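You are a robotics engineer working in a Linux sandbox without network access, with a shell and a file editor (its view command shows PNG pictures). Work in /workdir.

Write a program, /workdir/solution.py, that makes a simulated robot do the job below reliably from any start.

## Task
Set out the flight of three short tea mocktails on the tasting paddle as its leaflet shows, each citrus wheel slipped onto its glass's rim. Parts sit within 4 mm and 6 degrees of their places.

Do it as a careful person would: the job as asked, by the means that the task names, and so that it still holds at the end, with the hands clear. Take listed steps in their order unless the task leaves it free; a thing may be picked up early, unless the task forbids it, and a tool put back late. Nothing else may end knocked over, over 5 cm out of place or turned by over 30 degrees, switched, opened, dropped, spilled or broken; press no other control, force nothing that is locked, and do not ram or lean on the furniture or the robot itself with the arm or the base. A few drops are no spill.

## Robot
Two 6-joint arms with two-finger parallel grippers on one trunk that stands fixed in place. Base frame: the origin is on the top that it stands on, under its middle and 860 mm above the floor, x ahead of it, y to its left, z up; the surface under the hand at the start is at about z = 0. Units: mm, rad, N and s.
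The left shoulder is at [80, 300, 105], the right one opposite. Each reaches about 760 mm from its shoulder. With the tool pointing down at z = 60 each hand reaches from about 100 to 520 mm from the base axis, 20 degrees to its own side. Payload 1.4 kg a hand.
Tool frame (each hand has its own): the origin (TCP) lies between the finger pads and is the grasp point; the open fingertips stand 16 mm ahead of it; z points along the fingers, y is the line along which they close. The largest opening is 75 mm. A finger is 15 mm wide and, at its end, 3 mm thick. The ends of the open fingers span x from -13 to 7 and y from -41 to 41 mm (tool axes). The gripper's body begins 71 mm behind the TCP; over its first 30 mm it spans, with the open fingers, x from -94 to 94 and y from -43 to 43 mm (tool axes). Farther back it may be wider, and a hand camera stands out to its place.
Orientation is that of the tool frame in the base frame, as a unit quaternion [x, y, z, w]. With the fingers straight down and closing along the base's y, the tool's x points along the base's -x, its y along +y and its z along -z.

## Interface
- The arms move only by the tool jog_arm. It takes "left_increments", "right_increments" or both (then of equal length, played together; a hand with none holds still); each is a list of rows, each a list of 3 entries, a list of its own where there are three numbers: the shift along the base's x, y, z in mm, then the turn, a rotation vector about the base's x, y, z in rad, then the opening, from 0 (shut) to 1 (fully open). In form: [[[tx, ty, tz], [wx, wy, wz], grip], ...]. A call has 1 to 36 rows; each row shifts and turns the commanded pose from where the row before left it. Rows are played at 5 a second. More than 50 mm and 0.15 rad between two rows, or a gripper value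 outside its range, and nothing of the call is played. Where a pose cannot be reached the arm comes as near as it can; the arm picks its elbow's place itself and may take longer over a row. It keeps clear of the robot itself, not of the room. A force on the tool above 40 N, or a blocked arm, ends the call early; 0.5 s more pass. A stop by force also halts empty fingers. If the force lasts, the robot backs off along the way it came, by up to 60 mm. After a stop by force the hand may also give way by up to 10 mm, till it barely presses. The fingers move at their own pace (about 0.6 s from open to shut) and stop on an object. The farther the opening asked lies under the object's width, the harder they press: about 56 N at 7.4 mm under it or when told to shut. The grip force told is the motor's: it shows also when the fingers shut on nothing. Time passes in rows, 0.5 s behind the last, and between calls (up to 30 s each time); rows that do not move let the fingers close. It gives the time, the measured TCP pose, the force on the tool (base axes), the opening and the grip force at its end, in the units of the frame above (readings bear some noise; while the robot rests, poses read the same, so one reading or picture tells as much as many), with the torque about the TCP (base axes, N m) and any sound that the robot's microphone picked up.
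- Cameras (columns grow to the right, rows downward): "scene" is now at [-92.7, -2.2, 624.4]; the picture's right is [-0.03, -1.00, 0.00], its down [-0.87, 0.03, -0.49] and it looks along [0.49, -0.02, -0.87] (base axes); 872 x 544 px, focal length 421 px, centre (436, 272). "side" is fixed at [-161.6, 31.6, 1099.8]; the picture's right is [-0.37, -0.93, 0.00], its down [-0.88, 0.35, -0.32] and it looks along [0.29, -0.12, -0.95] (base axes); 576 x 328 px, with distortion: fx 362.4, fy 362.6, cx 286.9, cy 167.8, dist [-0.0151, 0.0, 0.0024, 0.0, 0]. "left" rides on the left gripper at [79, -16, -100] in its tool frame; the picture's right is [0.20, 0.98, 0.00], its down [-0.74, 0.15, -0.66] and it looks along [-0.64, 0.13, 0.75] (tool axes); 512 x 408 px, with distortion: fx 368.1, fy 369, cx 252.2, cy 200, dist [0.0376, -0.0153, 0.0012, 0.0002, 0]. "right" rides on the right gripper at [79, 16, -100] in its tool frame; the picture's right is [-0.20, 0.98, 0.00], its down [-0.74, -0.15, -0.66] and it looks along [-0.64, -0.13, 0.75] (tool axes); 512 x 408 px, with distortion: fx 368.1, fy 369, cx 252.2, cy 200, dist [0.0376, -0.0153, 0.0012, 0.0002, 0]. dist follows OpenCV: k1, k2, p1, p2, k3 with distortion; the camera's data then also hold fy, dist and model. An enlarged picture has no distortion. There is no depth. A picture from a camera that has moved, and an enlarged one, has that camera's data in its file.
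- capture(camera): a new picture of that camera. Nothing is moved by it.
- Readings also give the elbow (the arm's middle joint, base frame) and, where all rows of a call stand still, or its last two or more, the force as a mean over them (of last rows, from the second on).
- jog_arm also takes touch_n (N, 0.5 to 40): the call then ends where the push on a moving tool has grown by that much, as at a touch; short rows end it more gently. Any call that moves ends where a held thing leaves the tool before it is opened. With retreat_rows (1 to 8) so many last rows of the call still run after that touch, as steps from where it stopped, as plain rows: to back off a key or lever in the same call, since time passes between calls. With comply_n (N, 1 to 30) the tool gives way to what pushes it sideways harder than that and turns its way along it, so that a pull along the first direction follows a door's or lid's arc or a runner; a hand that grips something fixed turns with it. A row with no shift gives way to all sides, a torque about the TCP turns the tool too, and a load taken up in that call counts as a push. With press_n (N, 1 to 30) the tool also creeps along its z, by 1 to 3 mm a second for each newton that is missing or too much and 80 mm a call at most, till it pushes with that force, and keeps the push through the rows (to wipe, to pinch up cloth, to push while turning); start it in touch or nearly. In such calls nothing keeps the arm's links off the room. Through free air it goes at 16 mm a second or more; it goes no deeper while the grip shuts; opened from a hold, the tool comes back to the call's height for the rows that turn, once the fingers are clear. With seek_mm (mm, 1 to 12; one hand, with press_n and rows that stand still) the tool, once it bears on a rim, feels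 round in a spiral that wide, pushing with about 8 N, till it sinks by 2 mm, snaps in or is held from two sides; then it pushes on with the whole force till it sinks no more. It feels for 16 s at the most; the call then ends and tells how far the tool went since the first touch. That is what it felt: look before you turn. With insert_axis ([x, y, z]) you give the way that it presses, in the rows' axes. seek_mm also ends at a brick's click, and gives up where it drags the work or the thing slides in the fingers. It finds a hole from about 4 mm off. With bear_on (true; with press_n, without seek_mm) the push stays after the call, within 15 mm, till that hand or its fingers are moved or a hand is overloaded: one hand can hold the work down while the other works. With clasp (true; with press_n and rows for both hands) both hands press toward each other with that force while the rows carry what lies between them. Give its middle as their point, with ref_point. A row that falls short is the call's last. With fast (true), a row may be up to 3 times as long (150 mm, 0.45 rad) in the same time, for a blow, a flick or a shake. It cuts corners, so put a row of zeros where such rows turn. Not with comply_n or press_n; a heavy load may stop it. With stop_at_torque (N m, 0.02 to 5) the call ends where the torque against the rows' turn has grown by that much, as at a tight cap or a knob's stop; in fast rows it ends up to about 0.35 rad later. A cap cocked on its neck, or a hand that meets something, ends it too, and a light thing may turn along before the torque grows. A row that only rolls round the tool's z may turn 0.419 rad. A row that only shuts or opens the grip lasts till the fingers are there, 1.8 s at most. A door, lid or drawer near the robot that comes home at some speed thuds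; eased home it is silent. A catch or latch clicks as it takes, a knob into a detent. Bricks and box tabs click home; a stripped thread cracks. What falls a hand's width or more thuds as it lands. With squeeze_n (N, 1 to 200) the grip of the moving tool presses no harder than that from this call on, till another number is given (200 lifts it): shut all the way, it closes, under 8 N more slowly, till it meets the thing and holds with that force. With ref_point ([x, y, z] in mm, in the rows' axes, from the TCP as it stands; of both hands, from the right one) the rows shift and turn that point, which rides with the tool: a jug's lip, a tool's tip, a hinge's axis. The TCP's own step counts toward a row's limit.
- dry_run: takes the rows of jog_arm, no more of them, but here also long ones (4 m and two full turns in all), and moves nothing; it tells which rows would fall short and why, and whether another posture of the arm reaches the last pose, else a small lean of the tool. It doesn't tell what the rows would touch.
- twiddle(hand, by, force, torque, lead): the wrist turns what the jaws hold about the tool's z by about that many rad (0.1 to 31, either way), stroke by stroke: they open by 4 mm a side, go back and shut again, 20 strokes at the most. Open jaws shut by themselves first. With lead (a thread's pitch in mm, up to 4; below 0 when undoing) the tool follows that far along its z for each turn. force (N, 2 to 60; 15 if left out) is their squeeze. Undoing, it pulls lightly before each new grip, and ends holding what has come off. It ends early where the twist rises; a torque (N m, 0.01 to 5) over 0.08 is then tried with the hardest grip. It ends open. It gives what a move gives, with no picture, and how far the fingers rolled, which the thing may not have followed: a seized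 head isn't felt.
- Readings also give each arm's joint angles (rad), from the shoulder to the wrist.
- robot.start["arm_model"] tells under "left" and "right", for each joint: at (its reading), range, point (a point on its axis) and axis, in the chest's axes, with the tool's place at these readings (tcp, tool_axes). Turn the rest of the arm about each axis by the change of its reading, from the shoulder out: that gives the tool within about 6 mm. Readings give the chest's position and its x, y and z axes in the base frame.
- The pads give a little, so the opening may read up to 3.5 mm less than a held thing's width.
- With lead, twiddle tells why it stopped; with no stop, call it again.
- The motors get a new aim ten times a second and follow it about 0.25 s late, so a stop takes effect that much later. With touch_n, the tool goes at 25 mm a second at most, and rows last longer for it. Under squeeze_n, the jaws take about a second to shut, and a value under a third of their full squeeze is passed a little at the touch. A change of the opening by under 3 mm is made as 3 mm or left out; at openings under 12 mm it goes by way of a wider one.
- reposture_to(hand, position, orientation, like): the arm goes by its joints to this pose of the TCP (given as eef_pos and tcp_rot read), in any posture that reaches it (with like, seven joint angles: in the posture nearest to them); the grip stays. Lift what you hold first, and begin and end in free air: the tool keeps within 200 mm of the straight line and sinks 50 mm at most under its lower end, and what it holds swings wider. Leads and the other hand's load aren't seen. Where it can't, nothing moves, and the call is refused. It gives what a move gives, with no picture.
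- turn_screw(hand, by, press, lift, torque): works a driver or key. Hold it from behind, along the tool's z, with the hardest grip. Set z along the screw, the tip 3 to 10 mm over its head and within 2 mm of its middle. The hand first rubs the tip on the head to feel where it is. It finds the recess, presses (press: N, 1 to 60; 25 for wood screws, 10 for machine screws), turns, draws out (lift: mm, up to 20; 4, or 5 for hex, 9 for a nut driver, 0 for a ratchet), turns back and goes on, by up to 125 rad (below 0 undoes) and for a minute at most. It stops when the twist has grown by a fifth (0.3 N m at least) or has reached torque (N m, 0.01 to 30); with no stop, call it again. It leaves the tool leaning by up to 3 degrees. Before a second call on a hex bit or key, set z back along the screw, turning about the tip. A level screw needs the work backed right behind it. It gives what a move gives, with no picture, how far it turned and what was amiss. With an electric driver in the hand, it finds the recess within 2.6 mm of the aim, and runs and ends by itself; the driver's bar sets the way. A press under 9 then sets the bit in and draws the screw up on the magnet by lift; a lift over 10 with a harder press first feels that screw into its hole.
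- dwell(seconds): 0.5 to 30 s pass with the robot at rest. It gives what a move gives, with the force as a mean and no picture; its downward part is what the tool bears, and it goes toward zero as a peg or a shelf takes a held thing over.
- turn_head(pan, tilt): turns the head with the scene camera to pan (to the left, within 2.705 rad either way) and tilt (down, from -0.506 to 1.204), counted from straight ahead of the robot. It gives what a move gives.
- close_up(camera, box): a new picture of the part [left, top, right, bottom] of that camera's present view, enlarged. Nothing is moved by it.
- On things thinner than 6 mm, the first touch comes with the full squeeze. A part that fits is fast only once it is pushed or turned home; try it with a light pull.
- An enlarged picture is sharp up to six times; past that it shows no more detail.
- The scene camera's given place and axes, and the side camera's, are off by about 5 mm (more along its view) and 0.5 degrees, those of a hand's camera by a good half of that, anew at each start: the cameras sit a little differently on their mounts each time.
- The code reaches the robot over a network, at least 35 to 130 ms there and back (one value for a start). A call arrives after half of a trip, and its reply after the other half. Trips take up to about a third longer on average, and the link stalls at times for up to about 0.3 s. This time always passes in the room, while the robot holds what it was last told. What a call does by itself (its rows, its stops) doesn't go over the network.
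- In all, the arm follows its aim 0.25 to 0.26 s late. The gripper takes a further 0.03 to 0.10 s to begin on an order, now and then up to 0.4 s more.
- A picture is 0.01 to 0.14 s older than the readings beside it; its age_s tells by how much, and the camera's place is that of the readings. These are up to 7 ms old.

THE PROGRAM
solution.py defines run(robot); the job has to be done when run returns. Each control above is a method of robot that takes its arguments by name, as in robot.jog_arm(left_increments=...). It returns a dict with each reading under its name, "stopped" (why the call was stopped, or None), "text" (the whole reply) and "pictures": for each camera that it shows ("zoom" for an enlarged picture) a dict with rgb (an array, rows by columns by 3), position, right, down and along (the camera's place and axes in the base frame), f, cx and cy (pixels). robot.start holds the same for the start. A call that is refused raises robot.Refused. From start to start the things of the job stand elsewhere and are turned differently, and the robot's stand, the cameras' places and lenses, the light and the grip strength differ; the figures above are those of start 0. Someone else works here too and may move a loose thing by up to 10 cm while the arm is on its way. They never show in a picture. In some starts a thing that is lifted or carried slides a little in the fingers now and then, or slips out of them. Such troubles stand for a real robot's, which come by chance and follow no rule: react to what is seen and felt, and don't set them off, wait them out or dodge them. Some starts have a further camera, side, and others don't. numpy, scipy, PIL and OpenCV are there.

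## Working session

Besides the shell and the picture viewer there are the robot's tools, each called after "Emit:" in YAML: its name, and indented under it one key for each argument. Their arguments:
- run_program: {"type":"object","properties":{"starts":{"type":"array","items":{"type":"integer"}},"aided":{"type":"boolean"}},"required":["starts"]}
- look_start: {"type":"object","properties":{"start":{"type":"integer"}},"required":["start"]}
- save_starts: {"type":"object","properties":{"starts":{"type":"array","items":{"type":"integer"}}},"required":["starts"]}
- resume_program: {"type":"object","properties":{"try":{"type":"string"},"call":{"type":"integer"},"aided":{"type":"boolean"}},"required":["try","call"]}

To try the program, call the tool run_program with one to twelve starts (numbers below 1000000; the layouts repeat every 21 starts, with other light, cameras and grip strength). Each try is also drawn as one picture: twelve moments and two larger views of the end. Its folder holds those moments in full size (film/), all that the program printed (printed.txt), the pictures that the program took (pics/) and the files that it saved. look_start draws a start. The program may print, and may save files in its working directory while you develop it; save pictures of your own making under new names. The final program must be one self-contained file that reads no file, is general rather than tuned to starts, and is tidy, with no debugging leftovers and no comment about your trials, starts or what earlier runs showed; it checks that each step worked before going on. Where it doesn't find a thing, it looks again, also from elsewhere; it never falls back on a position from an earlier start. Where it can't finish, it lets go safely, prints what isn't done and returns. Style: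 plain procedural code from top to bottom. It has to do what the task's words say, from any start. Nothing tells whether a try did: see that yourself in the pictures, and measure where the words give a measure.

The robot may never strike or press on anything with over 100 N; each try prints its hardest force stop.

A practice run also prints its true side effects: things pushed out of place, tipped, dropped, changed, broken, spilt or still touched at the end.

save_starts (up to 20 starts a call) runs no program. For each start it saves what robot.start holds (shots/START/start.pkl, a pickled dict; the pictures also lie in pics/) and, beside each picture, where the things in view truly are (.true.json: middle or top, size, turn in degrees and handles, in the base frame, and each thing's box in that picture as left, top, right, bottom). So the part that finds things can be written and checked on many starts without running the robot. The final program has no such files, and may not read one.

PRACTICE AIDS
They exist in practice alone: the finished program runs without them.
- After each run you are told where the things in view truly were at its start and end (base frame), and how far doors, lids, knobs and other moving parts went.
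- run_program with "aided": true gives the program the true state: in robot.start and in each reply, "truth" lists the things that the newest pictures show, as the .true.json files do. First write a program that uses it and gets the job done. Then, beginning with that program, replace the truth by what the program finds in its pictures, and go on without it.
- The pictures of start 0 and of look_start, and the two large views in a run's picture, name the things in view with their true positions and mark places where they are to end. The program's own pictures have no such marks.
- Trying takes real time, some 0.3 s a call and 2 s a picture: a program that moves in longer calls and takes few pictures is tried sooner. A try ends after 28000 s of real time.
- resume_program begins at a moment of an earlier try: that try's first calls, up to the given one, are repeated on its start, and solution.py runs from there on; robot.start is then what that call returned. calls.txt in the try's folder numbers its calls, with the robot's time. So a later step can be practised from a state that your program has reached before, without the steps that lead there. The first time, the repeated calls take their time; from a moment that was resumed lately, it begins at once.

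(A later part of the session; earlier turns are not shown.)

```bash
cd /workdir && cat dev/p4_see.py dev/p5_move.py
```

```text
# ---------------------------------------------------------------- pictures

def project(lens, points):
    """Pixel places of points in a camera's frame; the first pixel's middle is (0.5, 0.5)."""
    return lens.centre + lens.f * points[..., :2] / np.maximum(points[..., 2:], 1.0)


def prepared(camera, shot):
    """A picture with its map of edges: their strength by direction, as cosine and sine of twice the angle."""
    shade = np.log(cv2.GaussianBlur(shot["rgb"].astype(np.float32), (0, 0), 0.9) + 12)
    dx, dy = cv2.Scharr(shade, -1, 1, 0) / 32, cv2.Scharr(shade, -1, 0, 1) / 32
    tensor = cv2.GaussianBlur(np.dstack([(dx * dx - dy * dy).sum(2), 2 * (dx * dy).sum(2)]), (0, 0), 0.7)
    energy = norm(tensor, axis=2, keepdims=True)
    grain = max(6 * float(np.percentile(energy, 35)), 1e-4)
    return Record(camera=camera, rgb=shot["rgb"], shade=shade, f=shot["f"], centre=np.array([shot["cx"], shot["cy"]]),
                  size=np.array(shade.shape[1::-1]), tensor=tensor / grain, edges={0: tensor / (energy + grain)})


def edge_map(picture, blur):
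    """The map of edges, spread out by about so many pixels."""
    level = max(0, round(np.log2(max(blur, 0.1)) + 0.5))
    if level not in picture.edges:
        sigma = 2 ** (level - 0.5)
        picture.edges[level] = cv2.GaussianBlur(picture.edges[0], (0, 0), sigma) * np.float32(np.hypot(1, sigma / 2.5))
    return picture.edges[level]


def sample(image, pixels):
    return cv2.remap(image, (pixels - 0.5).astype(np.float32), None, cv2.INTER_LINEAR)


def take_picture(world, camera, points=None):
    """An enlarged picture that just holds these points, or the camera's whole view."""
    lens = world.cameras[camera]
    middle, half = lens.size / 2, lens.size / 2
    if points is not None:
        pixels = np.clip(project(lens, carried(inv(camera_pose(world, camera)), points)), 0, lens.size)
        share = np.clip((np.ptp(pixels, axis=0) / lens.size).max() * 1.1, 1 / 5.5, 1)
        half = lens.size * share / 2
        middle = np.clip((pixels.min(0) + pixels.max(0)) / 2, half, lens.size - half)
    reply = world.robot.close_up(camera=camera, box=[int(v) for v in np.r_[middle - half, middle + half]])
    return prepared(camera, reply["pictures"]["zoom"])


# ---------------------------------------------------------------- fitting outlines

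def drawn(picture, edge, relative):
    """An outline in a picture: pixels, normals, and how each pixel moves along its normal with the pose."""
    points = carried(relative, edge[:, :3])
    pixels = project(picture, points)
    along = unit(project(picture, points + 0.1 * edge[:, 3:] @ relative[:3, :3].T) - pixels)
    normals = np.c_[along[:, 1], -along[:, 0]]
    depth = np.maximum(points[:, 2:], 1.0)
    push = (picture.f / depth * np.c_[normals, -(normals * points[:, :2]).sum(1, keepdims=True) / depth]) @ relative[:3, :3]
    return pixels, normals, np.c_[push, np.cross(edge[:, :3], push)]


def doubled(normals):
    return np.c_[normals[:, 0] ** 2 - normals[:, 1] ** 2, 2 * normals[:, 0] * normals[:, 1]].astype(np.float32)


def moved_pixels(picture, points, relative, guesses):
    """Pixels of the points for each of many small changes of the pose."""
    moves = np.stack([np.tile(axis, (len(points), 1)) for axis in np.eye(3)] + [np.cross(axis, points) for axis in np.eye(3)])
    moves = (moves @ relative[:3, :3].T).reshape(6, -1).astype(np.float32)
    moved = (guesses.astype(np.float32) @ moves).reshape(len(guesses), -1, 3) + carried(relative, points).astype(np.float32)
    return project(picture, moved)


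def edge_scores(picture, edge, relative, guesses, blur):
    found = sample(edge_map(picture, blur), moved_pixels(picture, edge[:, :3], relative, guesses))
    return found.reshape(len(guesses), -1) @ doubled(drawn(picture, edge, relative)[1]).ravel() / len(edge)


def search_near(world, picture, edge, relative, cov):
    """The change of pose, within its uncertainty, under which the outline lies best on edges."""
    edge = edge[::len(edge) // 200 + 1]
    slopes = drawn(picture, edge, relative)[2]
    stiffness = slopes.T @ slopes / len(edge)
    reach = np.sqrt(np.trace(stiffness @ cov))
    precision = inv(cov)
    guesses = world.random.multivariate_normal(np.zeros(6), 1.5 * cov, 4000, method="cholesky")
    while True:
        reach /= 2
        scores = edge_scores(picture, edge, relative, guesses, reach / 2)
        scores -= 0.004 * ((guesses @ precision) * guesses).sum(1)
        best = guesses[np.argsort(-scores)[:40]]
        if reach < 0.7:
            return best[0]
        jitter = inv(4 * precision + stiffness * 3 / reach ** 2)
        guesses = np.vstack([best, np.repeat(best, 40, 0)
                             + world.random.multivariate_normal(np.zeros(6), jitter, 1600, method="cholesky")])


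def nearest_edges(picture, pixels, normals, reach):
    """For each pixel, the distance along its normal to the best edge nearby, and that edge's strength."""
    steps = np.linspace(-2 * reach, 2 * reach, 25)
    tensor = sample(picture.tensor, pixels[:, None] + steps[:, None] * normals[:, None])
    profile = np.sqrt(np.maximum((tensor * doubled(normals)[:, None]).sum(2), 0))
    peaks = (profile[:, 1:-1] >= profile[:, :-2]) & (profile[:, 1:-1] > profile[:, 2:])
    strength = peaks * profile[:, 1:-1] ** 2 / (profile[:, 1:-1] ** 2 + 2)
    chosen = (strength * np.exp(-0.5 * (steps[1:-1] / reach) ** 2)).argmax(1)
    before, at, after = [profile[np.arange(len(pixels)), chosen + k] for k in range(3)]
    between = np.clip(0.5 * (before - after) / (before - 2 * at + after - 1e-6), -0.5, 0.5)
    return steps[chosen + 1] + between * (steps[1] - steps[0]), strength[np.arange(len(pixels)), chosen]


def fit_outline(world, picture, outline_for, slack, relative, cov):
    """Fits an outline, starting from its pose in the camera's frame and that pose's uncertainty.

    Gives the change of pose, the evidence for the Kalman step, and the share of the outline that
    lies on edges; or None where too little of it is in view.
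    """
    cov = cov + np.diag(spread(0.05, 0.01) ** 2)
    edge = outline_for(relative)
    if len(edge) < 12:
        return None
    change = search_near(world, picture, edge, relative, cov)
    edge = outline_for(relative @ nudge(change))
    if len(edge) < 12:
        return None
    noise = np.hypot(0.7, slack * picture.f / carried(relative, edge[:, :3])[:, 2].mean())
    for reach in noise * np.array([2.0, 1.6, 1.3, 1.2]):
        pixels, normals, slopes = drawn(picture, edge, relative @ nudge(change))
        offsets, strength = nearest_edges(picture, pixels, normals, reach)
        offsets = offsets + slopes @ change
        for _ in range(3):
            weights = strength / (1 + ((offsets - slopes @ change) / noise) ** 2) ** 2
            scaled = weights / noise ** 2 / np.hypot(1, weights.sum() / 25)
            information, pull = slopes.T @ (slopes * scaled[:, None]), slopes.T @ (scaled * offsets)
            change = np.linalg.solve(information + inv(cov), pull)
    return Record(change=change, information=information, pull=pull, support=weights.mean(), count=len(edge), edge=edge)


def covers(world, camera, thing):
    """The bodies that may hide a thing from a camera."""
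    bodies = [body for hand in SIDE for body in robot_bodies(world, hand, hand != camera)]
    for other in known_things(world):
        if other is not thing and (other.kind, thing.kind) != ("glass", "ball"):
            pose = pose_of(world, other.name) @ frame(-3 * UP * (other.kind == "paddle"))
            bodies += [(pose, body) for body in other.shape.solids[:2 - (other.kind == "glass")]]
    return bodies


def visible_outline(world, picture, thing):
    """A function that gives the part of a thing's outline that is in view and not covered."""
    camera = camera_pose(world, picture.camera)
    bodies = covers(world, picture.camera, thing) + [(pose_of(world, thing.name), body) for body in thing.stand]
    squash = WHEEL_SQUASH if thing.kind == "wheel" and thing.parent in SIDE else 1.0

    def outline_for(relative):
        edge = thing.shape.outline(inv(relative)[:3, 3]) * (squash, 1, 1, 1, 1, 1)
        points = carried(relative, edge[:, :3])
        pixels = project(picture, points)
        seen = (points[:, 2] > 20) & (pixels > 4).all(1) & (pixels < picture.size - 4).all(1)
        return edge[seen & ~hidden(carried(camera, points), camera[:3, 3], bodies)]
    return outline_for


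def as_seen(world, camera, name):
    """The pose of a hand or a thing in a camera's frame, and how that changes with the estimate."""
    return sensitivity(world, lambda x: inv(camera_pose(world, camera, x)) @ pose_of(world, name, x))


def allow_slip(world, thing, shift=(1.2, 0.3, 1.2), turn=(0.6, 2.5, 0.8)):
    """Allows for a held thing having slid by about so much, along and about the tool's axes."""
    loosen(world, thing.name, spread(shift, turn if thing.kind != "ball" else 0), grip_on(world, thing))


def observe(world, picture, thing):
    """Fits a thing to a picture and, where the fit is good, takes it into the estimate.

    Gives the share of its outline that lies on edges; not a number where too little is in view to tell.
    """
    relative, slopes = as_seen(world, picture.camera, thing.name)
    fit = fit_outline(world, picture, visible_outline(world, picture, thing), thing.shape.slack,
                      relative, slopes @ world.cov @ slopes.T)
    if fit and fit.support >= thing.shape.least_support:
        update(world, slopes, fit.information, fit.pull)
    elif not fit or fit.count < 0.4 * len(thing.shape.outline(inv(relative)[:3, 3])):
        return np.nan
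    return fit.support


def observe_fingers(world, picture):
    """Finds how a hand's camera sits on its mount, from the open fingers in its picture."""
    relative, slopes = as_seen(world, picture.camera, picture.camera)
    fit = fit_outline(world, picture, lambda pose: fingers_outline(inv(pose)[:3, 3]), 0.15,
                      relative, slopes @ world.cov @ slopes.T)
    if fit.support < 0.45:
        return False
    update(world, slopes, fit.information, fit.pull)
    return True


def verdict(world, pictures, thing):
    """True where any picture shows a thing in its place, else False where any should, else None.

    A thing in the fingers or on its place is also sought farther around, which counts where it fits clearly better.
    """
    x, cov = world.x.copy(), world.cov.copy()
    supports = np.array([observe(world, picture, thing) for picture in pictures])
    for order in (1, -1)[:len(pictures)] if thing.parent else ():
        kept, world.x, world.cov = (world.x, world.cov), x.copy(), cov.copy()
        if thing.parent in SIDE:
            allow_slip(world, thing, (5, 0.5, 5), (1.5, 9, 2))
        else:
            loosen(world, thing.name, spread((3.5, 3.5, 2), (5, 5, 5 * (len(thing.shape.turns) > 1))))
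        again = np.array([observe(world, picture, thing) for picture in pictures[::order]])[::order]
        if np.nansum(again) > np.nansum(supports) + 0.1 + 0.05 * len(pictures):
            supports = again
        else:
            world.x, world.cov = kept
    return None if np.isnan(supports).all() else bool(np.nanmax(supports) >= thing.shape.least_support)


def look(world, cameras, things, margin):
    """Takes pictures around the last of some things, and gives the verdict on each."""
    pictures = [take_picture(world, camera, extent(world, things[-1], margin)) for camera in cameras]
    return [verdict(world, pictures, thing) for thing in things]


def extent(world, thing, margin):
    """Points that span a thing and a margin around it."""
    points = carried(pose_of(world, thing.name), np.vstack([body.skin for body in thing.shape.solids]))
    low, high = points.min(0) - (margin, margin, 0), points.max(0) + (margin, margin, margin / 3)
    return np.array([(x, y, z) for x in (low[0], high[0]) for y in (low[1], high[1]) for z in (low[2], high[2])])
# ---------------------------------------------------------------- moving

FULL_OPENING = 75.0
PARK_SWING = 125 * DEG
ARMS_APART = 9.0
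# What a posture has to keep from the joints' limits (rad) and from things (mm). A plan asks for
# more than the move itself, since a thing never sits in the fingers quite as it was planned.
AMPLE, SCANT, BARE = Record(room=0.055, gap=1.0), Record(room=0.015, gap=0.5), Record(room=0.005, gap=-0.5)


def shun(world, hand, why):
    """Notes that something went wrong in an arm's present posture, and gives the trouble to raise."""
    world.shunned.append((hand, world.arms[hand].joints))
    return Trouble(why)


def jog(world, hand, steps, rests=0, **options):
    """Plays steps of six numbers, then rests for some rows."""
    steps, grip = list(steps) + [np.zeros(6)] * rests, world.arms[hand].grip
    for first in range(0, len(steps), 36):
        rows = [[step[:3].tolist(), step[3:].tolist(), grip] for step in steps[first:first + 36]]
        reply = world.robot.jog_arm(**{hand + "_increments": rows}, **options)
        note_readings(world, reply)
        hindrance = reply["stopped"] or next((key for key in reply if "out of reach" in key), None)
        if hindrance:
            raise shun(world, hand, f"the {hand} arm was stopped: {hindrance}")


def open_to(world, hand, width):
    world.arms[hand].grip = width / FULL_OPENING
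    jog(world, hand, [], 3)


def shut(world, hand, squeeze):
    world.arms[hand].grip = 0.0
    jog(world, hand, [], 6, squeeze_n=squeeze)


def steps_between(poses):
    return np.array([np.r_[b[:3, 3] - a[:3, 3], turn_of(b @ inv(a))] for a, b in zip(poses, poses[1:])])


def joints_for(model, tool):
    """The joint readings at which the tool truly has this pose."""
    return inverse(model.foot, tool) - model.errors


def tool_at(model, joints):
    return forward(model.foot, joints + model.errors)


def follow(world, hand, path, pace):
    """Moves through these joint readings, at about pace mm a row."""
    path = [world.arms[hand].joints] + path
    aims = path[:1]
    for start, end in zip(path, path[1:]):
        steps = steps_between([forward(FEET[hand], joints) for joints in np.linspace(start, end, 9)])
        count = int(8 * max(norm(steps[:, :3], axis=1).max(), 250 * norm(steps[:, 3:], axis=1).max()) / pace) + 1
        aims += list(np.linspace(start, end, count + 1)[1:])
    jog(world, hand, steps_between([forward(FEET[hand], aim) for aim in aims]), 1)


def glide(world, hand, goal, point, way, stride, tolerance=None, turning=False, give=18.0):
    """Moves a point that rides with the tool along a way, to where it is with the tool at goal.

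    The joints jump where they turn back but run true while they keep going, so the move is made
    in short strides that each take out a share of the drift. It ends early where it is blocked.
    Gives how far the point still is from its place, along the way and aside of it.
    """
    target, asked, first = carried(goal, point), 0.0, None
    for _ in range(40):
        tool = pose_of(world, hand)
        at = carried(tool, point)
        ahead = (target - at) @ way
        aside = target - at - ahead * way
        first = ahead if first is None else first
        if ahead < 0.8 and (tolerance is None or norm(aside) < tolerance) or asked - (first - ahead) > give:
            break
        advance = np.clip(ahead, 0, stride / (1 + norm(aside) / 3))
        turn = turn_of(goal @ inv(tool))
        turn = 0.4 * turn * (turning and norm(turn) > 0.8 * DEG) / max(1, norm(turn) / 0.1)
        moved = frame(at + advance * way + 0.6 * aside / max(1, norm(aside) / 8), turn) @ frame(-at) @ tool
        step = steps_between([joints_pose(world, hand, pose) for pose in (tool, moved)])
        jog(world, hand, step)
        asked += advance
    return ahead, norm(aside)


def joints_pose(world, hand, tool):
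    """The pose that the robot reads where the tool truly has this one."""
    joints = joints_for(arm_model(world, hand), tool)
    if np.isnan(joints).any():
        raise Trouble(f"the {hand} arm is too short")
    return forward(FEET[hand], joints)


# ---------------------------------------------------------------- keeping clear

def packed(bodies):
    return Record(planes=[(body.planes @ inv(pose)).T for pose, body in bodies],
                  middles=np.array([carried(pose, body.middle) for pose, body in bodies]),
                  radii=np.array([body.radius for _, body in bodies]))


def surroundings(world, hand, without=None, margins=BARE):
    """An arm's model, with all that it has to keep clear of while the other arm is parked."""
    things = [thing for thing in known_things(world)
              if thing is not without and thing.parent not in SIDE and not (thing.kind == "ball" and thing.parent)]
    other_arm = arm_bodies(FEET[OTHER[hand]], parked(OTHER[hand]))
    bodies = thing_bodies(world, things) + world.fixtures + other_arm
    if without is not None:
        bodies += [(pose_of(world, without.name), body) for body in without.stand]
    model = arm_model(world, hand)
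    model.room, model.other_arm, model.margins = packed(bodies), packed(other_arm), margins
    model.shunned = [joints for name, joints in world.shunned if name == hand]
    return model


def gaps(movers, room, most=30.0):
    """For each body in the room, how near the movers come to it."""
    found = np.full(len(room.radii), most)
    for pose, mover in movers:
        middle, points = carried(pose, mover.middle), carried(pose, mover.skin)
        for index in np.flatnonzero(norm(room.middles - middle, axis=1) - room.radii - mover.radius < found):
            planes = room.planes[index]
            if (middle @ planes[:3] + planes[3]).max() - mover.radius < found[index]:
                found[index] = min(found[index], (points @ planes[:3] + planes[3]).max(1).min())
    return found


def arm_gaps(model, joints, width, load=()):
    """The gaps around an arm, its hand and its load; the load is given in the tool's frame.

    The robot keeps clear of itself by its readings, so those gaps are taken as read.
    """
    movers = hand_bodies(model.hand, np.eye(4), width) + list(load)
    links, read_links = arm_bodies(model.foot, joints + model.errors), arm_bodies(FEET[model.hand], joints)
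    hand, read_hand = [[(tool @ pose, body) for pose, body in movers]
                       for tool in (tool_at(model, joints), forward(FEET[model.hand], joints))]
    return np.r_[gaps(hand + links[2:], model.room),
                 gaps(read_hand, packed(read_links[:2] + [(foot, PLATE_ROOM) for foot in FEET.values()])),
                 gaps(read_hand + read_links[2:], model.other_arm, 30 + ARMS_APART) - ARMS_APART]


def pose_cost(model, joints, width, load):
    """How tight and how awkward a posture is, or how like one that went wrong; infinite where it touches something."""
    found = arm_gaps(model, joints, width, load)
    if found.min() < model.margins.gap:
        return np.inf
    slant = np.pi - lean_of(tool_at(model, joints)) - 10 * DEG
    return (3 * np.exp(-found[found < 30] / 4).sum() + np.exp(-joint_room(joints) / 0.05)
            + 0.1 * np.square(joints[4:]).sum() + 1.2 * slant ** 2
            + sum(3 * np.exp(-np.square(joints - other).sum() / 0.1) for other in model.shunned))


def raised(model, joints, height, inward=0.0, tilt=0.0, swing=0.0):
    """Joint readings with the tool moved to a height and toward the arm's foot, leaning forward as it must."""
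    joints = joints + (swing, 0, 0, 0, 0, 0)
    tool, out = tool_at(model, joints), np.array([np.cos(joints[0]), np.sin(joints[0]), 0])
    place = np.r_[tool[:2, 3] - inward * out[:2], max(height, tool[2, 3])]
    for more in np.arange(0, 70, 5) * DEG:
        found = joints_for(model, frame(place, (tilt + more) * np.cross(out, UP)) @ frame(turn=turn_of(tool)))
        if joint_room(found) > 0.03:
            return found
    return joints


def shortfall(model, path, width, load, limit):
    """By how much a path comes nearer to things than it should; more room is asked away from its ends."""
    ends = [(tool_at(model, joints)[:3, 3], arm_gaps(model, joints, width, load).min()) for joints in (path[0], path[-1])]
    worst = 0.0
    for start, end in zip(path, path[1:]):
        for joints in np.linspace(start, end, int(abs(end - start) @ (25, 25, 20, 12, 10, 6)) + 2)[1:]:
            place = tool_at(model, joints)[:3, 3]
            wanted = min([22.0] + [0.65 * gap - 1.0 + 0.1 * norm(place - at) for at, gap in ends])
            worst = max(worst, wanted - arm_gaps(model, joints, width, load).min())
            if worst >= limit:
                return worst
    return worst


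def travel(world, hand, goal):
    """Takes the arm to these joint readings, up and over all that stands on the table."""
    start, model, width = world.arms[hand].joints, surroundings(world, hand), world.arms[hand].width
    load = [(inv(pose_of(world, hand)) @ pose, body) for pose, body in thing_bodies(world, held_by(world, hand))]
    near = norm((tool_at(model, goal) - tool_at(model, start))[:2, 3]) < 80
    heights = [0, 110] * bool(near or load) + [145, 170, 200, 230, 260]
    best, least = None, 8.0
    for attempt in range(300):
        height = heights[attempt] if attempt < len(heights) else world.random.uniform(130, 300)
        sides = []
        for joints in (start, goal):
            aside = world.random.uniform((-40, -0.2, -0.3), (100, 0.4, 0.3)) * (attempt >= len(heights))
            halfway = (tool_at(model, joints)[2, 3] + height) / 2
            sides.append([joints, raised(model, joints, halfway, *(world.random.uniform() * aside)),
                          raised(model, joints, height, *aside)])
        path = sides[0] + sides[1][::-1]
        short = shortfall(model, path, width, load, least)
        if short < least:
            best, least = path, short
        if least <= attempt / 40:
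            break
    if best is None:
        raise Trouble(f"no clear way for the {hand} arm")
    follow(world, hand, best[1:], 18.0 if load else 28.0)


def parked(hand, swing=PARK_SWING):
    """Joint readings with the hand drawn in and raised, swung to the arm's own side."""
    return np.r_[swing * SIDE[hand], inverse(np.eye(4), frame((260, 0, 230)) @ hand_turn(0, 25 * DEG))[1:]]


def park(world, hand, swing=PARK_SWING):
    """Takes an arm out of the way; one that holds something stays over the table."""
    goal = parked(hand, 30 * DEG if held_by(world, hand) else swing)
    if abs(world.arms[hand].joints - goal).max() > 0.2:
        travel(world, hand, goal)
```

```bash
cd /workdir && cat dev/p3_est.py dev/rep.py; cat tmp/c1.py tmp/c2.py
```

```text
# ---------------------------------------------------------------- the common estimate
# world.x holds small corrections, in named blocks, and world.cov how uncertain they are.

JOINT_PLAY = np.array([3.0, 3.5, 3.0, 5.0, 6.0, 6.0]) / 1000


def spread(shift, turn):
    """Standard deviations of a pose, from mm and degrees (one value or three for each)."""
    return np.r_[np.broadcast_to(shift, 3), np.broadcast_to(turn, 3) * DEG]


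def set_block(world, name, deviations):
    """Starts a block anew: no correction, this uncertainty, and no ties to the others."""
    if name not in world.blocks:
        world.blocks[name] = len(world.x) + np.arange(len(deviations))
        world.x, world.cov = np.pad(world.x, (0, len(deviations))), np.pad(world.cov, (0, len(deviations)))
    block = world.blocks[name]
    world.x[block] = world.cov[block, :] = world.cov[:, block] = 0
    world.cov[block, block] = np.square(deviations)


def pose_cov(deviations, about):
    """The covariance of a pose that is uncertain along and about the axes of a frame within it."""
    turn = about[:3, :3]
    effects = np.block([[turn, np.cross(about[:3, 3], turn.T).T], [0 * turn, turn]]) * deviations
    return effects @ effects.T


def loosen(world, name, deviations, about=np.eye(4)):
    """Adds uncertainty to a block."""
    block = world.blocks[name]
    world.cov[np.ix_(block, block)] += pose_cov(deviations, about)


def put(world, thing, parent, pose, deviations):
    """Notes that a thing is at this pose in its parent: None (the table), a hand or the paddle."""
    thing.parent, thing.pose, thing.lost, thing.sought = parent, pose, False, False
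    set_block(world, thing.name, deviations)


def arm_model(world, hand, x=None):
    """Where an arm's foot truly stands, and what has to be added to its joints' readings."""
    x = world.x if x is None else x
    return Record(hand=hand, foot=FEET[hand] @ nudge(x[world.blocks[hand + " foot"]]),
                  errors=x[world.blocks[hand + " zero"]] + x[world.blocks[hand + " play"]])


def pose_of(world, name, x=None):
    """Where a hand or a thing truly is."""
    x = world.x if x is None else x
    if name is None:
        return np.eye(4)
    if name in SIDE:
        model = arm_model(world, name, x)
        return forward(model.foot, world.arms[name].joints + model.errors)
    thing = world.things[name]
    return pose_of(world, thing.parent, x) @ thing.pose @ nudge(x[world.blocks[name]])


def grip_on(world, thing):
    """The pose of the tool in the frame of the thing that it holds."""
    return inv(pose_of(world, thing.name)) @ pose_of(world, thing.parent)


def camera_pose(world, camera, x=None):
    x = world.x if x is None else x
    mount = world.cameras[camera].mount @ nudge(x[world.blocks[camera + " camera"]])
    return pose_of(world, camera if camera in SIDE else None, x) @ mount


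def sensitivity(world, relative):
    """A pose that depends on the estimate, and its change (in its own axes) with each entry."""
    pose = relative(world.x)
    back, slopes = inv(pose), np.zeros((6, len(world.x)))
    for index in range(len(world.x)):
        x = world.x.copy()
        x[index] += 1e-6
        change = (back @ relative(x) - np.eye(4)) / 1e-6
        slopes[:, index] = np.r_[change[:3, 3], change[2, 1], change[0, 2], change[1, 0]]
    return pose, slopes


def update(world, slopes, information, pull):
    """A Kalman step for evidence about slopes @ x, given as information and information @ error."""
    gain = world.cov @ slopes.T @ inv(np.eye(len(pull)) + information @ slopes @ world.cov @ slopes.T)
    world.x += gain @ pull
    world.cov -= gain @ information @ slopes @ world.cov
    world.cov = (world.cov + world.cov.T) / 2


def read_joints(hand, reply):
    """The joint readings in this program's signs, sharpened by the finer reading of the tool's place."""
    swing, shoulder, _, elbow, pitch, yaw, roll = reply[hand + "_joint angles"]
    joints = np.array([-SIDE[hand] * swing, shoulder, elbow, pitch, SIDE[hand] * (np.pi / 2 - yaw), -SIDE[hand] * roll])
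    place = forward(FEET[hand], joints)[:3, 3]
    effects = np.array([forward(FEET[hand], joints + step)[:3, 3] - place for step in np.eye(6) / 1000]) * 1000
    return joints + effects @ np.linalg.solve(effects.T @ effects + 150 ** 2 * np.eye(3), reply[hand + "_eef_pos"] - place)


def note_readings(world, reply):
    for hand, arm in world.arms.items():
        joints = read_joints(hand, reply)
        moved = abs(joints - arm.joints)
        kept = np.exp(-np.maximum(moved - 0.001, 0) / 0.02)
        play = world.blocks[hand + " play"]
        world.x[play] *= kept
        world.cov[play, :] *= kept[:, None]
        world.cov[:, play] *= kept
        loosen(world, hand + " play", JOINT_PLAY * np.sqrt(1 - kept ** 2))
        arm.joints, arm.width = joints, reply[hand + "_width"]


def given_pose(picture):
    pose = np.eye(4)
    pose[:3, :3] = Rotation.from_matrix(np.array([picture[axis] for axis in ("right", "down", "along")]).T).as_matrix()
    pose[:3, 3] = picture["position"]
    return pose


def new_world(robot):
    world = Record(robot=robot, x=np.zeros(0), cov=np.zeros((0, 0)), blocks={}, things={}, done={}, arms={}, cameras={},
                   fixtures=list(FIXTURES), shunned=[], random=np.random.default_rng(0))
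    for number, (kind, colour) in enumerate(THINGS):
        name = f"{kind} {number}" if THINGS.count((kind, colour)) > 1 else f"{colour} {kind}" if colour else kind
        world.things[name] = Record(name=name, kind=kind, colour=colour, shape=SHAPES[kind], stand=[], parent=None,
                                    lost=True, sought=False, dropped=False, refuted=[])
    for hand in SIDE:
        world.arms[hand] = Record(joints=np.zeros(6), grip=1.0, known=False)
        set_block(world, hand + " zero", np.array([1.2, 1.5, 1.5, 2.5, 2.5, 2.5]) * DEG)
        set_block(world, hand + " play", JOINT_PLAY)
        set_block(world, hand + " foot", spread((9, 9, 3), (0.7, 0.7, 0)))
        set_block(world, hand + " camera", spread(2.7, 0.35))
    set_block(world, "scene camera", spread((4, 4, 9), 0.5))
    note_readings(world, robot.start)
    robot.turn_head(pan=0.0, tilt=1.07)
    pictures = {**robot.start["pictures"], **robot.capture(camera="scene")["pictures"]}
    for camera in ("scene", *SIDE):
        picture, carrier = pictures[camera], pose_of(world, camera if camera in SIDE else None)
        world.cameras[camera] = Record(mount=inv(carrier) @ given_pose(picture), f=picture["f"],
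                                       centre=np.array([picture["cx"], picture["cy"]]),
                                       size=np.array(picture["rgb"].shape[1::-1]))
    return world


# ---------------------------------------------------------------- what stands where

def hand_bodies(hand, tool, width, with_camera=True):
    bodies = [(tool @ frame((0, side * width / 2, 0)), body) for side in (-1, 1) for body in FINGER_SOLIDS[side]]
    return bodies + [(tool, body) for body in HAND_SOLIDS + CAMERA_SOLIDS[hand] * with_camera]


UPPER_ARM, FOREARM, WRIST = [drum([(radius, -25), (radius, length + 20)]) for radius, length in zip((38, 40, 42), LINKS)]
WRIST_MOTOR = drum([(37, 25), (37, 92)], frame(LINKS[2] * UP, (0, -90 * DEG, 0)))
ARM_FOOT = drum([(44, 0), (44, 120)])
# The room that the robot keeps free over the plate under each arm.
PLATE_ROOM = solid([point + (0, y, 0) for y in (-73, 73) for radius, z in ((25, 10), (42, 30), (49, 44), (42, 58), (30, 70), (10, 80))
                    for point in ring(radius, z, 12)])
# The table, the robot's pole with its foot, and the space beyond the work area, where the leaflet leans.
FIXTURES = [(np.eye(4), body) for body in (
    box((-500, 900), (-900, 900), (-50, 0)), drum([(56, 0), (56, 40)]), box((-130, 36), (-36, 36), (0, 600)),
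    solid([(x + 0.45 * z, y, z) for x in (500, 900) for y in (-900, 900) for z in (0, 500)]),
    box((-500, 900), (710, 900), (0, 600)), box((-500, 900), (-900, -710), (0, 600)))]


def arm_bodies(foot, joints):
    """The arm's foot, its three links and the motor on its wrist."""
    points = arm_points(foot, joints)
    pitch = np.cumsum(joints[1:4]) - [0, ELBOW_BEND, 0]
    return [(foot, ARM_FOOT)] + [(frame(points[k], joints[0] * UP) @ frame(turn=(0, pitch[k], 0)), body)
                                 for k, body in zip((0, 1, 2, 2), (UPPER_ARM, FOREARM, WRIST, WRIST_MOTOR))]


def robot_bodies(world, hand, with_camera=True):
    model, arm = arm_model(world, hand), world.arms[hand]
    return arm_bodies(model.foot, arm.joints + model.errors) + hand_bodies(hand, pose_of(world, hand), arm.width, with_camera)


def known_things(world):
    """The things whose places are known: not lost, and not on something that is lost."""
    def lost(name):
        return name in world.things and (world.things[name].lost or lost(world.things[name].parent))
    return [thing for thing in world.things.values() if not lost(thing.name)]


def held_by(world, hand):
    return [thing for thing in known_things(world) if thing.parent == hand]


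def thing_bodies(world, things):
    poses = [pose_of(world, thing.name) for thing in things]
    return [(pose, body) for pose, thing in zip(poses, things) for body in thing.shape.solids + thing.stand]


def hidden(points, eye, bodies, margin=1.5):
    """Which points have one of the bodies between themselves and the eye."""
    blocked = np.zeros(len(points), bool)
    for pose, body in bodies:
        back = inv(pose)
        at_eye = body.planes[:, :3] @ carried(back, eye) + body.planes[:, 3] - margin
        at_point = carried(back, points) @ body.planes[:, :3].T + body.planes[:, 3] - margin
        crossing = at_eye / (at_eye - at_point + 1e-9)
        enter = np.where(at_point < at_eye, crossing, 0).max(1)
        leave = np.where(at_point > at_eye, crossing, 1).min(1)
        blocked |= np.maximum(enter, 0) < np.minimum(leave, 1)
    return blocked


"replay(run) : generator over the estimator events of a run, with the present program parts"
exec(open('/workdir/dev/off.py').read())
MID={'paddle':(30,0,9),'flask':(0,0,48.5),'glass':(0,0,45),'card':(0,0,20)}
_fo=fit_outline;_last=[]
def fit_outline(*a):
    _last.append(_fo(*a));return _last[-1]
def replay(run,upto=1e9,before=None,only=None,snap=None,resume=None,hook=None):
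    "yields one record for each observe or verdict event"
    run=glob.glob('/workdir/runs/%s'%run)[0];C=calls(run);E=pickle.load(open(run+'/events.pkl','rb'));w=new_world(Replayer(C[0][2]));cache={};w.C=C
    def picture(camera,call):
        if call not in cache:
            for k in list(cache)[:-3]: del cache[k]
            sh=dict(C[call][2]['pictures']['zoom']);sh['rgb']=cv2.imread(C[call][3])[:,:,::-1].copy();cache[call]=prepared(camera,sh);cache[call].call=call
        return cache[call]
    first=0
    if resume:
        first,st=pickle.load(open(resume,'rb'));w.x,w.cov,w.blocks,w.arms,w.cameras=st[:5]
        for n,d in st[5].items(): th=w.things[n];th.__dict__.update(d);th.stand=th.shape.stand*d['stand']
    for index,(name,call,a) in enumerate(E):
        if index<first: continue
        if call>upto: return
        if snap and call>=snap[0]:
            pickle.dump((index,(w.x,w.cov,w.blocks,w.arms,w.cameras,{n:{k:(bool(v) if k=='stand' else v) for k,v in t.__dict__.items() if k!='shape'} for n,t in w.things.items()})),open(snap[1],'wb'));return
        if hook:
            a=hook(w,name,call,a)
            if a is False: continue
        if name=='note_readings':
            if call: note_readings(w,C[call][2])
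        elif name=='loosen': loosen(w,*a)
        elif name=='update': update(w,*a)
        elif name=='put':
            n,kd,stand,par,pose,dev=a;th=w.things[n];th.stand=th.shape.stand*stand;put(w,th,par,pose,dev)
        elif name=='observe_fingers': observe_fingers(w,picture(*a))
        else:
            pics=[picture(*p) for p in a[0]] if name=='verdict' else [picture(a[0],a[1])]
            w.cameras['scene'].mount=a[3];th=w.things[a[2]]
            for t in w.things.values(): t.lost=t.name in a[4]
            if only and not only(th,call): continue
            if before: before(w,pics,th)
            _last.clear();ok=verdict(w,pics,th) if name=='verdict' else observe(w,pics[0],th);P=pose_of(w,th.name);c=carried(P,MID.get(th.kind,(0,0,0)))
            TT=C[pics[-1].call][2].get('truth') or []
            T=[t for t in TT if kind_of(t['name'])==th.kind];t=min(T,key=lambda t:norm(c-t['centre'])) if T else None
            pad=[t for t in TT if 'paddle' in t['name']]
            gauge=carried(pose_of(w,'paddle'),MID['paddle'])-pad[0]['centre'] if pad and not w.things['paddle'].lost else 0
            yield Record(w=w,call=call,pics=pics,thing=th,ok=ok,fits=list(_last),pose=P,truth=t,err=c-t['centre']-gauge if t else None,event=name)
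def rectified(pic,rel,half=36,low=-22,high=112,s=4):
    "picture on the plane through the thing's axis, facing the eye"
    eye=inv(rel)[:3,3];u=unit(np.cross(UP,eye));U,Z=np.meshgrid(np.arange(-half,half,1/s)+.5/s,np.arange(high,low,-1/s)-.5/s)
    M=lambda p:project(pic,carried(rel,p))
    im=cv2.remap(pic.rgb,(M(U[...,None]*u+Z[...,None]*UP)-.5).astype('f4'),None,cv2.INTER_CUBIC)
    n=unit(eye*(1,1,0))
    def to(p):
        q=eye+(p-eye)*((eye@n)/((eye-p)@n))[:,None];return np.c_[(q@u+half)*s,(high-q[:,2])*s]
    return im,to
def facing(pic,rel,mid=(0,0,45),hw=36,hh=62,s=4):
    "picture on the plane across the line of sight"
    eye=inv(rel)[:3,3];mid=np.array(mid,float);n=unit(eye-mid);u=unit(np.cross(UP,n));v=np.cross(n,u)
    U,V=np.meshgrid(np.arange(-hw,hw,1/s)+.5/s,np.arange(hh,-hh,-1/s)-.5/s)
    im=cv2.remap(pic.rgb,(project(pic,carried(rel,mid+U[...,None]*u+V[...,None]*v))-.5).astype('f4'),None,cv2.INTER_CUBIC)
    def to(p):
        q=eye+(p-eye)*(((eye-mid)@n)/((eye-p)@n))[:,None]-mid;return np.c_[(q@u+hw)*s,(hh-q@v)*s]
    return im,to
def dots(im,px,col=(0,255,0),r=12):
    for u in px-.5: cv2.circle(im,(int(u[0]*16),int(u[1]*16)),r,col,-1,16,4)
    return im
import sys,glob,pickle,re,numpy as np
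for d in sorted(sum([glob.glob('/workdir/runs/%s*'%a) for a in sys.argv[1:]],[])):
    L=pickle.load(open(d+'/log.pkl','rb'));txt=open(d+'/log.txt').read();out=[]
    T=[r['truth'] for n,k,r in L if len(r.get('truth',[]))>12][-1];p=[t for t in T if 'paddle' in t['name']][0];an=np.radians(p['yaw']);R=np.array([[np.cos(an),-np.sin(an),0],[np.sin(an),np.cos(an),0],[0,0,1]])
    f=lambda c:(np.array(c)-p['centre'])@R+(30,0,9)
    for a,col,v in re.findall(r'\[(\d+)\]\s+release (\w+) card \[([^\]]*)\]',txt):
        a=int(a);v=[float(x) for x in v.split()];J=[i for i in range(a-6,min(a+16,len(L))) if L[i][0]=='jog_arm']
        get=lambda i:([t for t in L[i][2]['truth'] if t['name']==col+' name card']+[None])[0]
        b=get([i for i in J if i<=a][-1]);A=[get(i) for i in J if i>a][:9]
        if b is None or None in A or abs(f(b['centre'])[1]+64)>6: continue
        g=max(t['tilt'] for i in J for t in L[i][2]['truth'] if t['name'].endswith('glass'))
        out.append('%s e%+.1f z%d t%d>%s%s'%(col[0],v[3]*(1 if abs(v[5])<90 else 1),b['centre'][2]-28,b['tilt'],''.join(str(min(9,x['tilt'])) for x in (A[0],A[1],A[2],A[-1])),' G%d'%g if g else ''))
    print(d[-11:-8],d[-2:],' | '.join(out))
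"model gaps of the hand around a card slot, with glasses, wheels and flasks in place"
exec(open('/workdir/dev/off.py').read())
B=[];N=[]
for c,x in enumerate(COLUMNS):
    G=frame((x,GLASS_WELL.y,12))
    for b in SHAPES['glass'].solids: B.append((G,b));N.append('glass%d'%c)
    B.append((G@frame((27,0,86.4),(0,13*DEG,0)),SHAPES['wheel'].solids[0]));N.append('wheel%d'%c)
    B.append((frame((x,SLOT.y,8)),SHAPES['card'].solids[0]));N.append('card%d'%c)
N=np.array(N)
for col in (1,0):
  keep=N!='card%d'%col;room=packed([b for b,k in zip(B,keep) if k]);n=N[keep]
  for hand,turn in (('right',0),('right',1)):
    for x in (-22,):
      for tilt in (10,20,27,34,41,48):
        s=''
        for rise in (0,4):
          for lean in (0,1,2):
            tool=frame((COLUMNS[col],SLOT.y,8+rise))@frame((0,-0.4,0),(lean*DEG,0,0))@HALF_TURNS[turn]@tip_grip(x,35.5,tilt)
            g=gaps(hand_bodies(hand,tool,6),room);s+=' %s:%4.1f'%(n[g.argmin()][0]+n[g.argmin()][-1],g.min())
          s+=' |'
        print('col',col,'turn',turn,'tilt',tilt,s)
```

```bash
cd /workdir && sed -n 95,221p dev/p2_shapes.py; cat tmp/c3.py; ls tmp/snapc*
```

```text
        for well in (FLASK_WELL, GLASS_WELL):
            centre, mouth = (x, well.y), well.radius + CHAMFER
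            rows.append(circle(mouth, top, 24, centre))
            rows.append(seen_in_hollow(circle(well.radius, low, 24, centre), eye,
                                       lambda at: norm(at[:, :2] - centre, axis=1) < mouth - 1.2))
        for rim, z in ((CHAMFER, top), (0, low)):
            a, b = SLOT.half_length + rim, SLOT.half_width + rim
            corners = np.array([(-a, -b, z), (a, -b, z), (a, b, z), (-a, b, z)]) + (x, SLOT.y, 0)
            edge = np.vstack([line(corners[k - 1], corners[k], 7) for k in range(4)])
            half = np.array([SLOT.half_length, SLOT.half_width]) + CHAMFER + (0.1 if rim else -1.0)
            rows.append(seen_in_hollow(edge, eye, lambda at: (abs(at[:, :2] - (x, SLOT.y)) < half).all(1)))
    return np.vstack(rows)


def flask_outline(eye):
    cork = [circle(8.7, 97, 20), flanks([(7.9, 88), (8.7, 97)], eye, 2.5), near_arc(7.6, 85.7, eye, 20)]
    body = [near_arc(19, 0, eye), flanks([(19.1, 0), (19.1, 52), (8.8, 70), (8.8, 83)], eye, 3.5)]
    tea = [near_arc(17, 3.5, eye, 20), flanks([(17.5, 44), (17.5, 52)], eye, 3), circle(13.5, 57, 24)]
    return np.vstack(cork + body + tea + [near_arc(19.2, 44, eye), near_arc(19, 20.4, eye)])


GLASS_WALL = CubicSpline((10, 16, 26, 37, 48, 58, 72, 89), (19.8, 25.5, 28.5, 27.0, 24.3, 23.0, 24.7, 28.5), bc_type="natural")
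GLASS_PROFILE = [(GLASS_WALL(z), z) for z in np.arange(10, 89, 0.5)]


def glass_outline(eye):
    return np.vstack([circle(28.8, 90, 40), circle(27.0, 90, 40), flanks(GLASS_PROFILE, eye, 3.0),
                      circle(18.8, 9.9, 40), near_arc(19.8, 0.3, eye)])


def ball_outline(eye):
    distance = norm(eye)
    across = unit(np.cross(eye, [1, 0.1, 0]))
    axes = np.array([across, np.cross(eye / distance, across), eye / distance])
    edge = circle(15 * np.sqrt(1 - (15 / distance) ** 2), 15 ** 2 / distance, 40)
    return np.c_[edge[:, :3] @ axes, edge[:, 3:] @ axes]


# The share of its width that a wheel keeps between the fingers.
WHEEL_SQUASH = 0.963


def wheel_outline(eye):
    """The wheel's faces look along y, and its slit opens downward."""
    face, open_view = 3.0 * np.sign(eye[1]), abs(unit(eye)[1]) > 0.25
    near, far, *pith = [circle(radius, y, 40)[:, [0, 2, 1, 3, 5, 4]]
                        for radius, y in ((21, face), (21, -face), (19, face), (16.8, face))]
    far = far[((eye - far[:, :3]) * far[:, :3])[:, [0, 2]].sum(1) > 0]
    rind = flanks([(21, -3), (21, 3)], eye[[0, 2, 1]], 1.7)[:, [0, 2, 1, 3, 5, 4]]
    rims = np.vstack([near, far, rind] + pith * int(open_view))
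    slit = [line((2.4 * side, face, 3), (2.4 * side, face, -16), 2) for side in (-1, 1)]
    spokes = [line(*carried(frame(turn=(0, angle, 0)), np.array([(x, face, 7), (x, face, 16)])))
              for angle in np.arange(-144, 145, 36) * DEG for x in (-0.35, 0.35)]
    return np.vstack([rims[(rims[:, 2] > 0) | (abs(rims[:, 0]) > 4.5)]] + (slit + spokes) * int(open_view))


def card_outline(eye):
    """The card's printed face looks along -y; its origin is the middle of its lower edge."""
    face, end = np.sign(eye[1]), 28 * np.sign(eye[0])
    corners = [(-28, face, 0), (28, face, 0), (28, face, 40), (-28, face, 40)]
    rows = [line(corners[k - 1], corners[k], 3) for k in range(4)] + [line((-28, -face, 40), (28, -face, 40), 3)]
    return np.vstack(rows + [line((end, -face, 0), (end, -face, 40), 3)] * int(abs(eye[0]) > 28))


def tray_outline(eye):
    corners = [(-87, -26, 14), (87, -26, 14), (87, 26, 14), (-87, 26, 14)]
    return np.vstack([line(corners[k - 1], corners[k], 6) for k in range(4)])


def fingers_outline(eye):
    """The contours of the fully open fingertips, from the hand's own camera."""
    near = [(10.2, 49, -30), (9.9, 43.5, -16.8), (9.1, 39.5, 9.7), (5.8, 37.5, 14.9), (-3.8, 37.5, 15), (-16.2, 37.5, 0.5)]
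    far = [(7.8, -49, -25.6), (8.6, -43.5, -15.4), (7.5, -39.5, 13), (6.1, -37.5, 14.3), (-4.6, -37.5, 14.1), (-19.8, -37.5, -3.3)]
    contours = np.array([near, far]) * (1, np.sign(eye[1]), 1)
    return np.vstack([line(start, end, 1.5) for contour in contours for start, end in zip(contour, contour[1:])])


# A finger's cross sections, from its tip back: z, least and most x, inner and outer y.
FINGER = np.array([(15.5, -5, 6.5, 0, 2.2), (-15, -33, 7.5, 0, 6.5), (-34, -58, 7.5, 1.5, 16), (-64, -94, 7.5, 3, 27)])


def finger_solid(first, side):
    return solid([(x, side * y, z) for z, x0, x1, y0, y1 in FINGER[first:first + 2] for x in (x0, x1) for y in (y0, y1)])


FINGER_SOLIDS = {side: [finger_solid(first, side) for first in range(3)] for side in (-1, 1)}
HAND_SOLIDS = [box((-94, 7), (-45, 45), (-98, -64)), drum([(32, -190), (32, -98)], frame((-44.3, 0, 0)))]
CAMERA_SOLIDS = {hand: [box((70, 104), sorted((-SIDE[hand], -35 * SIDE[hand])), (-126, -92)),
                        box((-15, 75), sorted((5 * SIDE[hand], -22 * SIDE[hand])), (-120, -105))] for hand in SIDE}

# For each kind of thing: its outline and how far that may be off; the least likeness for a find and
# the least share of the outline on edges for a fit; the height of its origin where it waits; the
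# turns under which it looks different; points that show its colour; its solids and those of its stand.
SHAPES = {
    "paddle": Record(outline=paddle_outline, slack=0.15, least_score=0.5, least_support=0.18, height=0.0,
                     turns=np.arange(0, 360, 5) * DEG, patch=None,
                     solids=[box((-155, 155), (-78, 78), (0, 18)), box((155, 215), (-18, 18), (0, 18))], stand=[]),
    "tray": Record(outline=tray_outline, slack=0.8, least_score=0.65, least_support=0.25, height=0.0,
                   turns=np.arange(0, 180, 6) * DEG,
                   patch=np.array([(x, y, 14) for x in (-75, -25, 25, 75) for y in (-20, 20)]),
                   solids=[box((-87, 87), (-26, 26), (0, 14))], stand=[]),
    "flask": Record(outline=flask_outline, slack=0.25, least_score=0.36, least_support=0.25, height=0.0,
                    turns=[0.0], patch=np.vstack([ring(11, z, 6) for z in (16, 28, 40)]),
                    solids=[drum([(19, 0), (19, 52), (9, 70)]), drum([(9.5, 70), (9.5, 97)])], stand=[]),
    "glass": Record(outline=glass_outline, slack=0.5, least_score=0.55, least_support=0.25, height=0.0,
                    turns=[0.0], patch=None,
                    solids=[drum([(20, 0), (28.5, 20), (28.5, 32), (22.7, 58)]), *staves((22.7, 58), (29, 90), 2.2)],
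                    stand=[]),
    "ball": Record(outline=ball_outline, slack=0.2, least_score=0.6, least_support=0.3, height=15.0,
                   turns=[0.0], patch=np.vstack([ring(9, 0, 8), ring(4, 5, 4)]),
                   solids=[drum([(6, -14), (13, -8), (15, 0), (13, 8), (6, 14)])], stand=[]),
    "wheel": Record(outline=wheel_outline, slack=0.2, least_score=0.38, least_support=0.25, height=27.5,
                    turns=np.arange(0, 180, 10) * DEG,
                    patch=np.array([(20 * np.sin(a), 0, 20 * np.cos(a)) for a in np.linspace(-1.2, 1.2, 9)]),
                    solids=[drum([(21, -3), (21, 3)], frame(turn=(90 * DEG, 0, 0)))],
                    stand=[box((-1.5, 1.5), (-29, 29), (-27.5, 2)), box((-28, 28), (-29, 29), (-27.5, -23.5))]),
    "card": Record(outline=card_outline, slack=0.2, least_score=0.48, least_support=0.22, height=6.0,
                   turns=np.arange(-180, 0, 10) * DEG,
                   patch=np.array([(x, 0, z) for x in (-24, -12, 0, 12, 24) for z in (17, 38)]),
                   solids=[box((-28, 28), (-1, 1), (0, 40))], stand=[box((-40, 40), (-16, 16), (-6, 11))]),
}
# The things on the table, the most telling ones first, each with its colour.
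THINGS = [("paddle", None), ("tray", "black"), ("flask", "red"), ("flask", "yellow"), ("flask", "green"),
          *[("glass", None)] * 3, ("card", "red"), ("card", "yellow"), ("card", "green"),
          ("wheel", "lemon"), ("wheel", "lime"), ("wheel", "orange"), *[("ball", "white")] * 3]


import sys,glob,pickle,re,numpy as np
from collections import defaultdict
D=defaultdict(list)
for d in sorted(glob.glob('/workdir/runs/02[2-8]_*'))+glob.glob('/workdir/runs/01[5-8]_*'):
    try: L=pickle.load(open(d+'/log.pkl','rb'));txt=open(d+'/log.txt').read()
    except Exception: continue
    TT=[r['truth'] for n,k,r in L if len(r.get('truth',[]))>12]
    if not TT: continue
    p=[t for t in TT[-1] if 'paddle' in t['name']][0];an=np.radians(p['yaw']);R=np.array([[np.cos(an),-np.sin(an),0],[np.sin(an),np.cos(an),0],[0,0,1]])
    f=lambda c:(np.array(c)-p['centre'])@R+(30,0,9)
    for a,col in re.findall(r'\[(\d+)\]\s+release (\w+) card',txt):
        a=int(a);A=[t for i in range(a+10,min(a+22,len(L))) for t in L[i][2].get('truth',[]) if t['name']==col+' name card']
        if A and abs(f(A[-1]['centre'])[1]+64)<5 and A[-1]['tilt']>=3:
            t=A[-1];D[col].append('L%d:%d(%+.1f,%s)'%(int(d.split('start')[1])%21,t['tilt'],f(t['centre'])[1]+63.9,t['foot_top_z'][0]))
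for c,v in D.items(): print(c,' '.join(v))
tmp/snapc_026_start33.pkl
tmp/snapc_026_start35.pkl
tmp/snapc_026_start40.pkl
tmp/snapc_027_start45.pkl
tmp/snapc_027_start49.pkl
tmp/snapc_028_start52.pkl
tmp/snapc_028_start53.pkl
tmp/snapc_028_start54.pkl
tmp/snapc_028_start55.pkl
tmp/snapc_028_start56.pkl
tmp/snapc_028_start61.pkl
tmp/snapc_028_start63.pkl
tmp/snapc_028_start67.pkl
```

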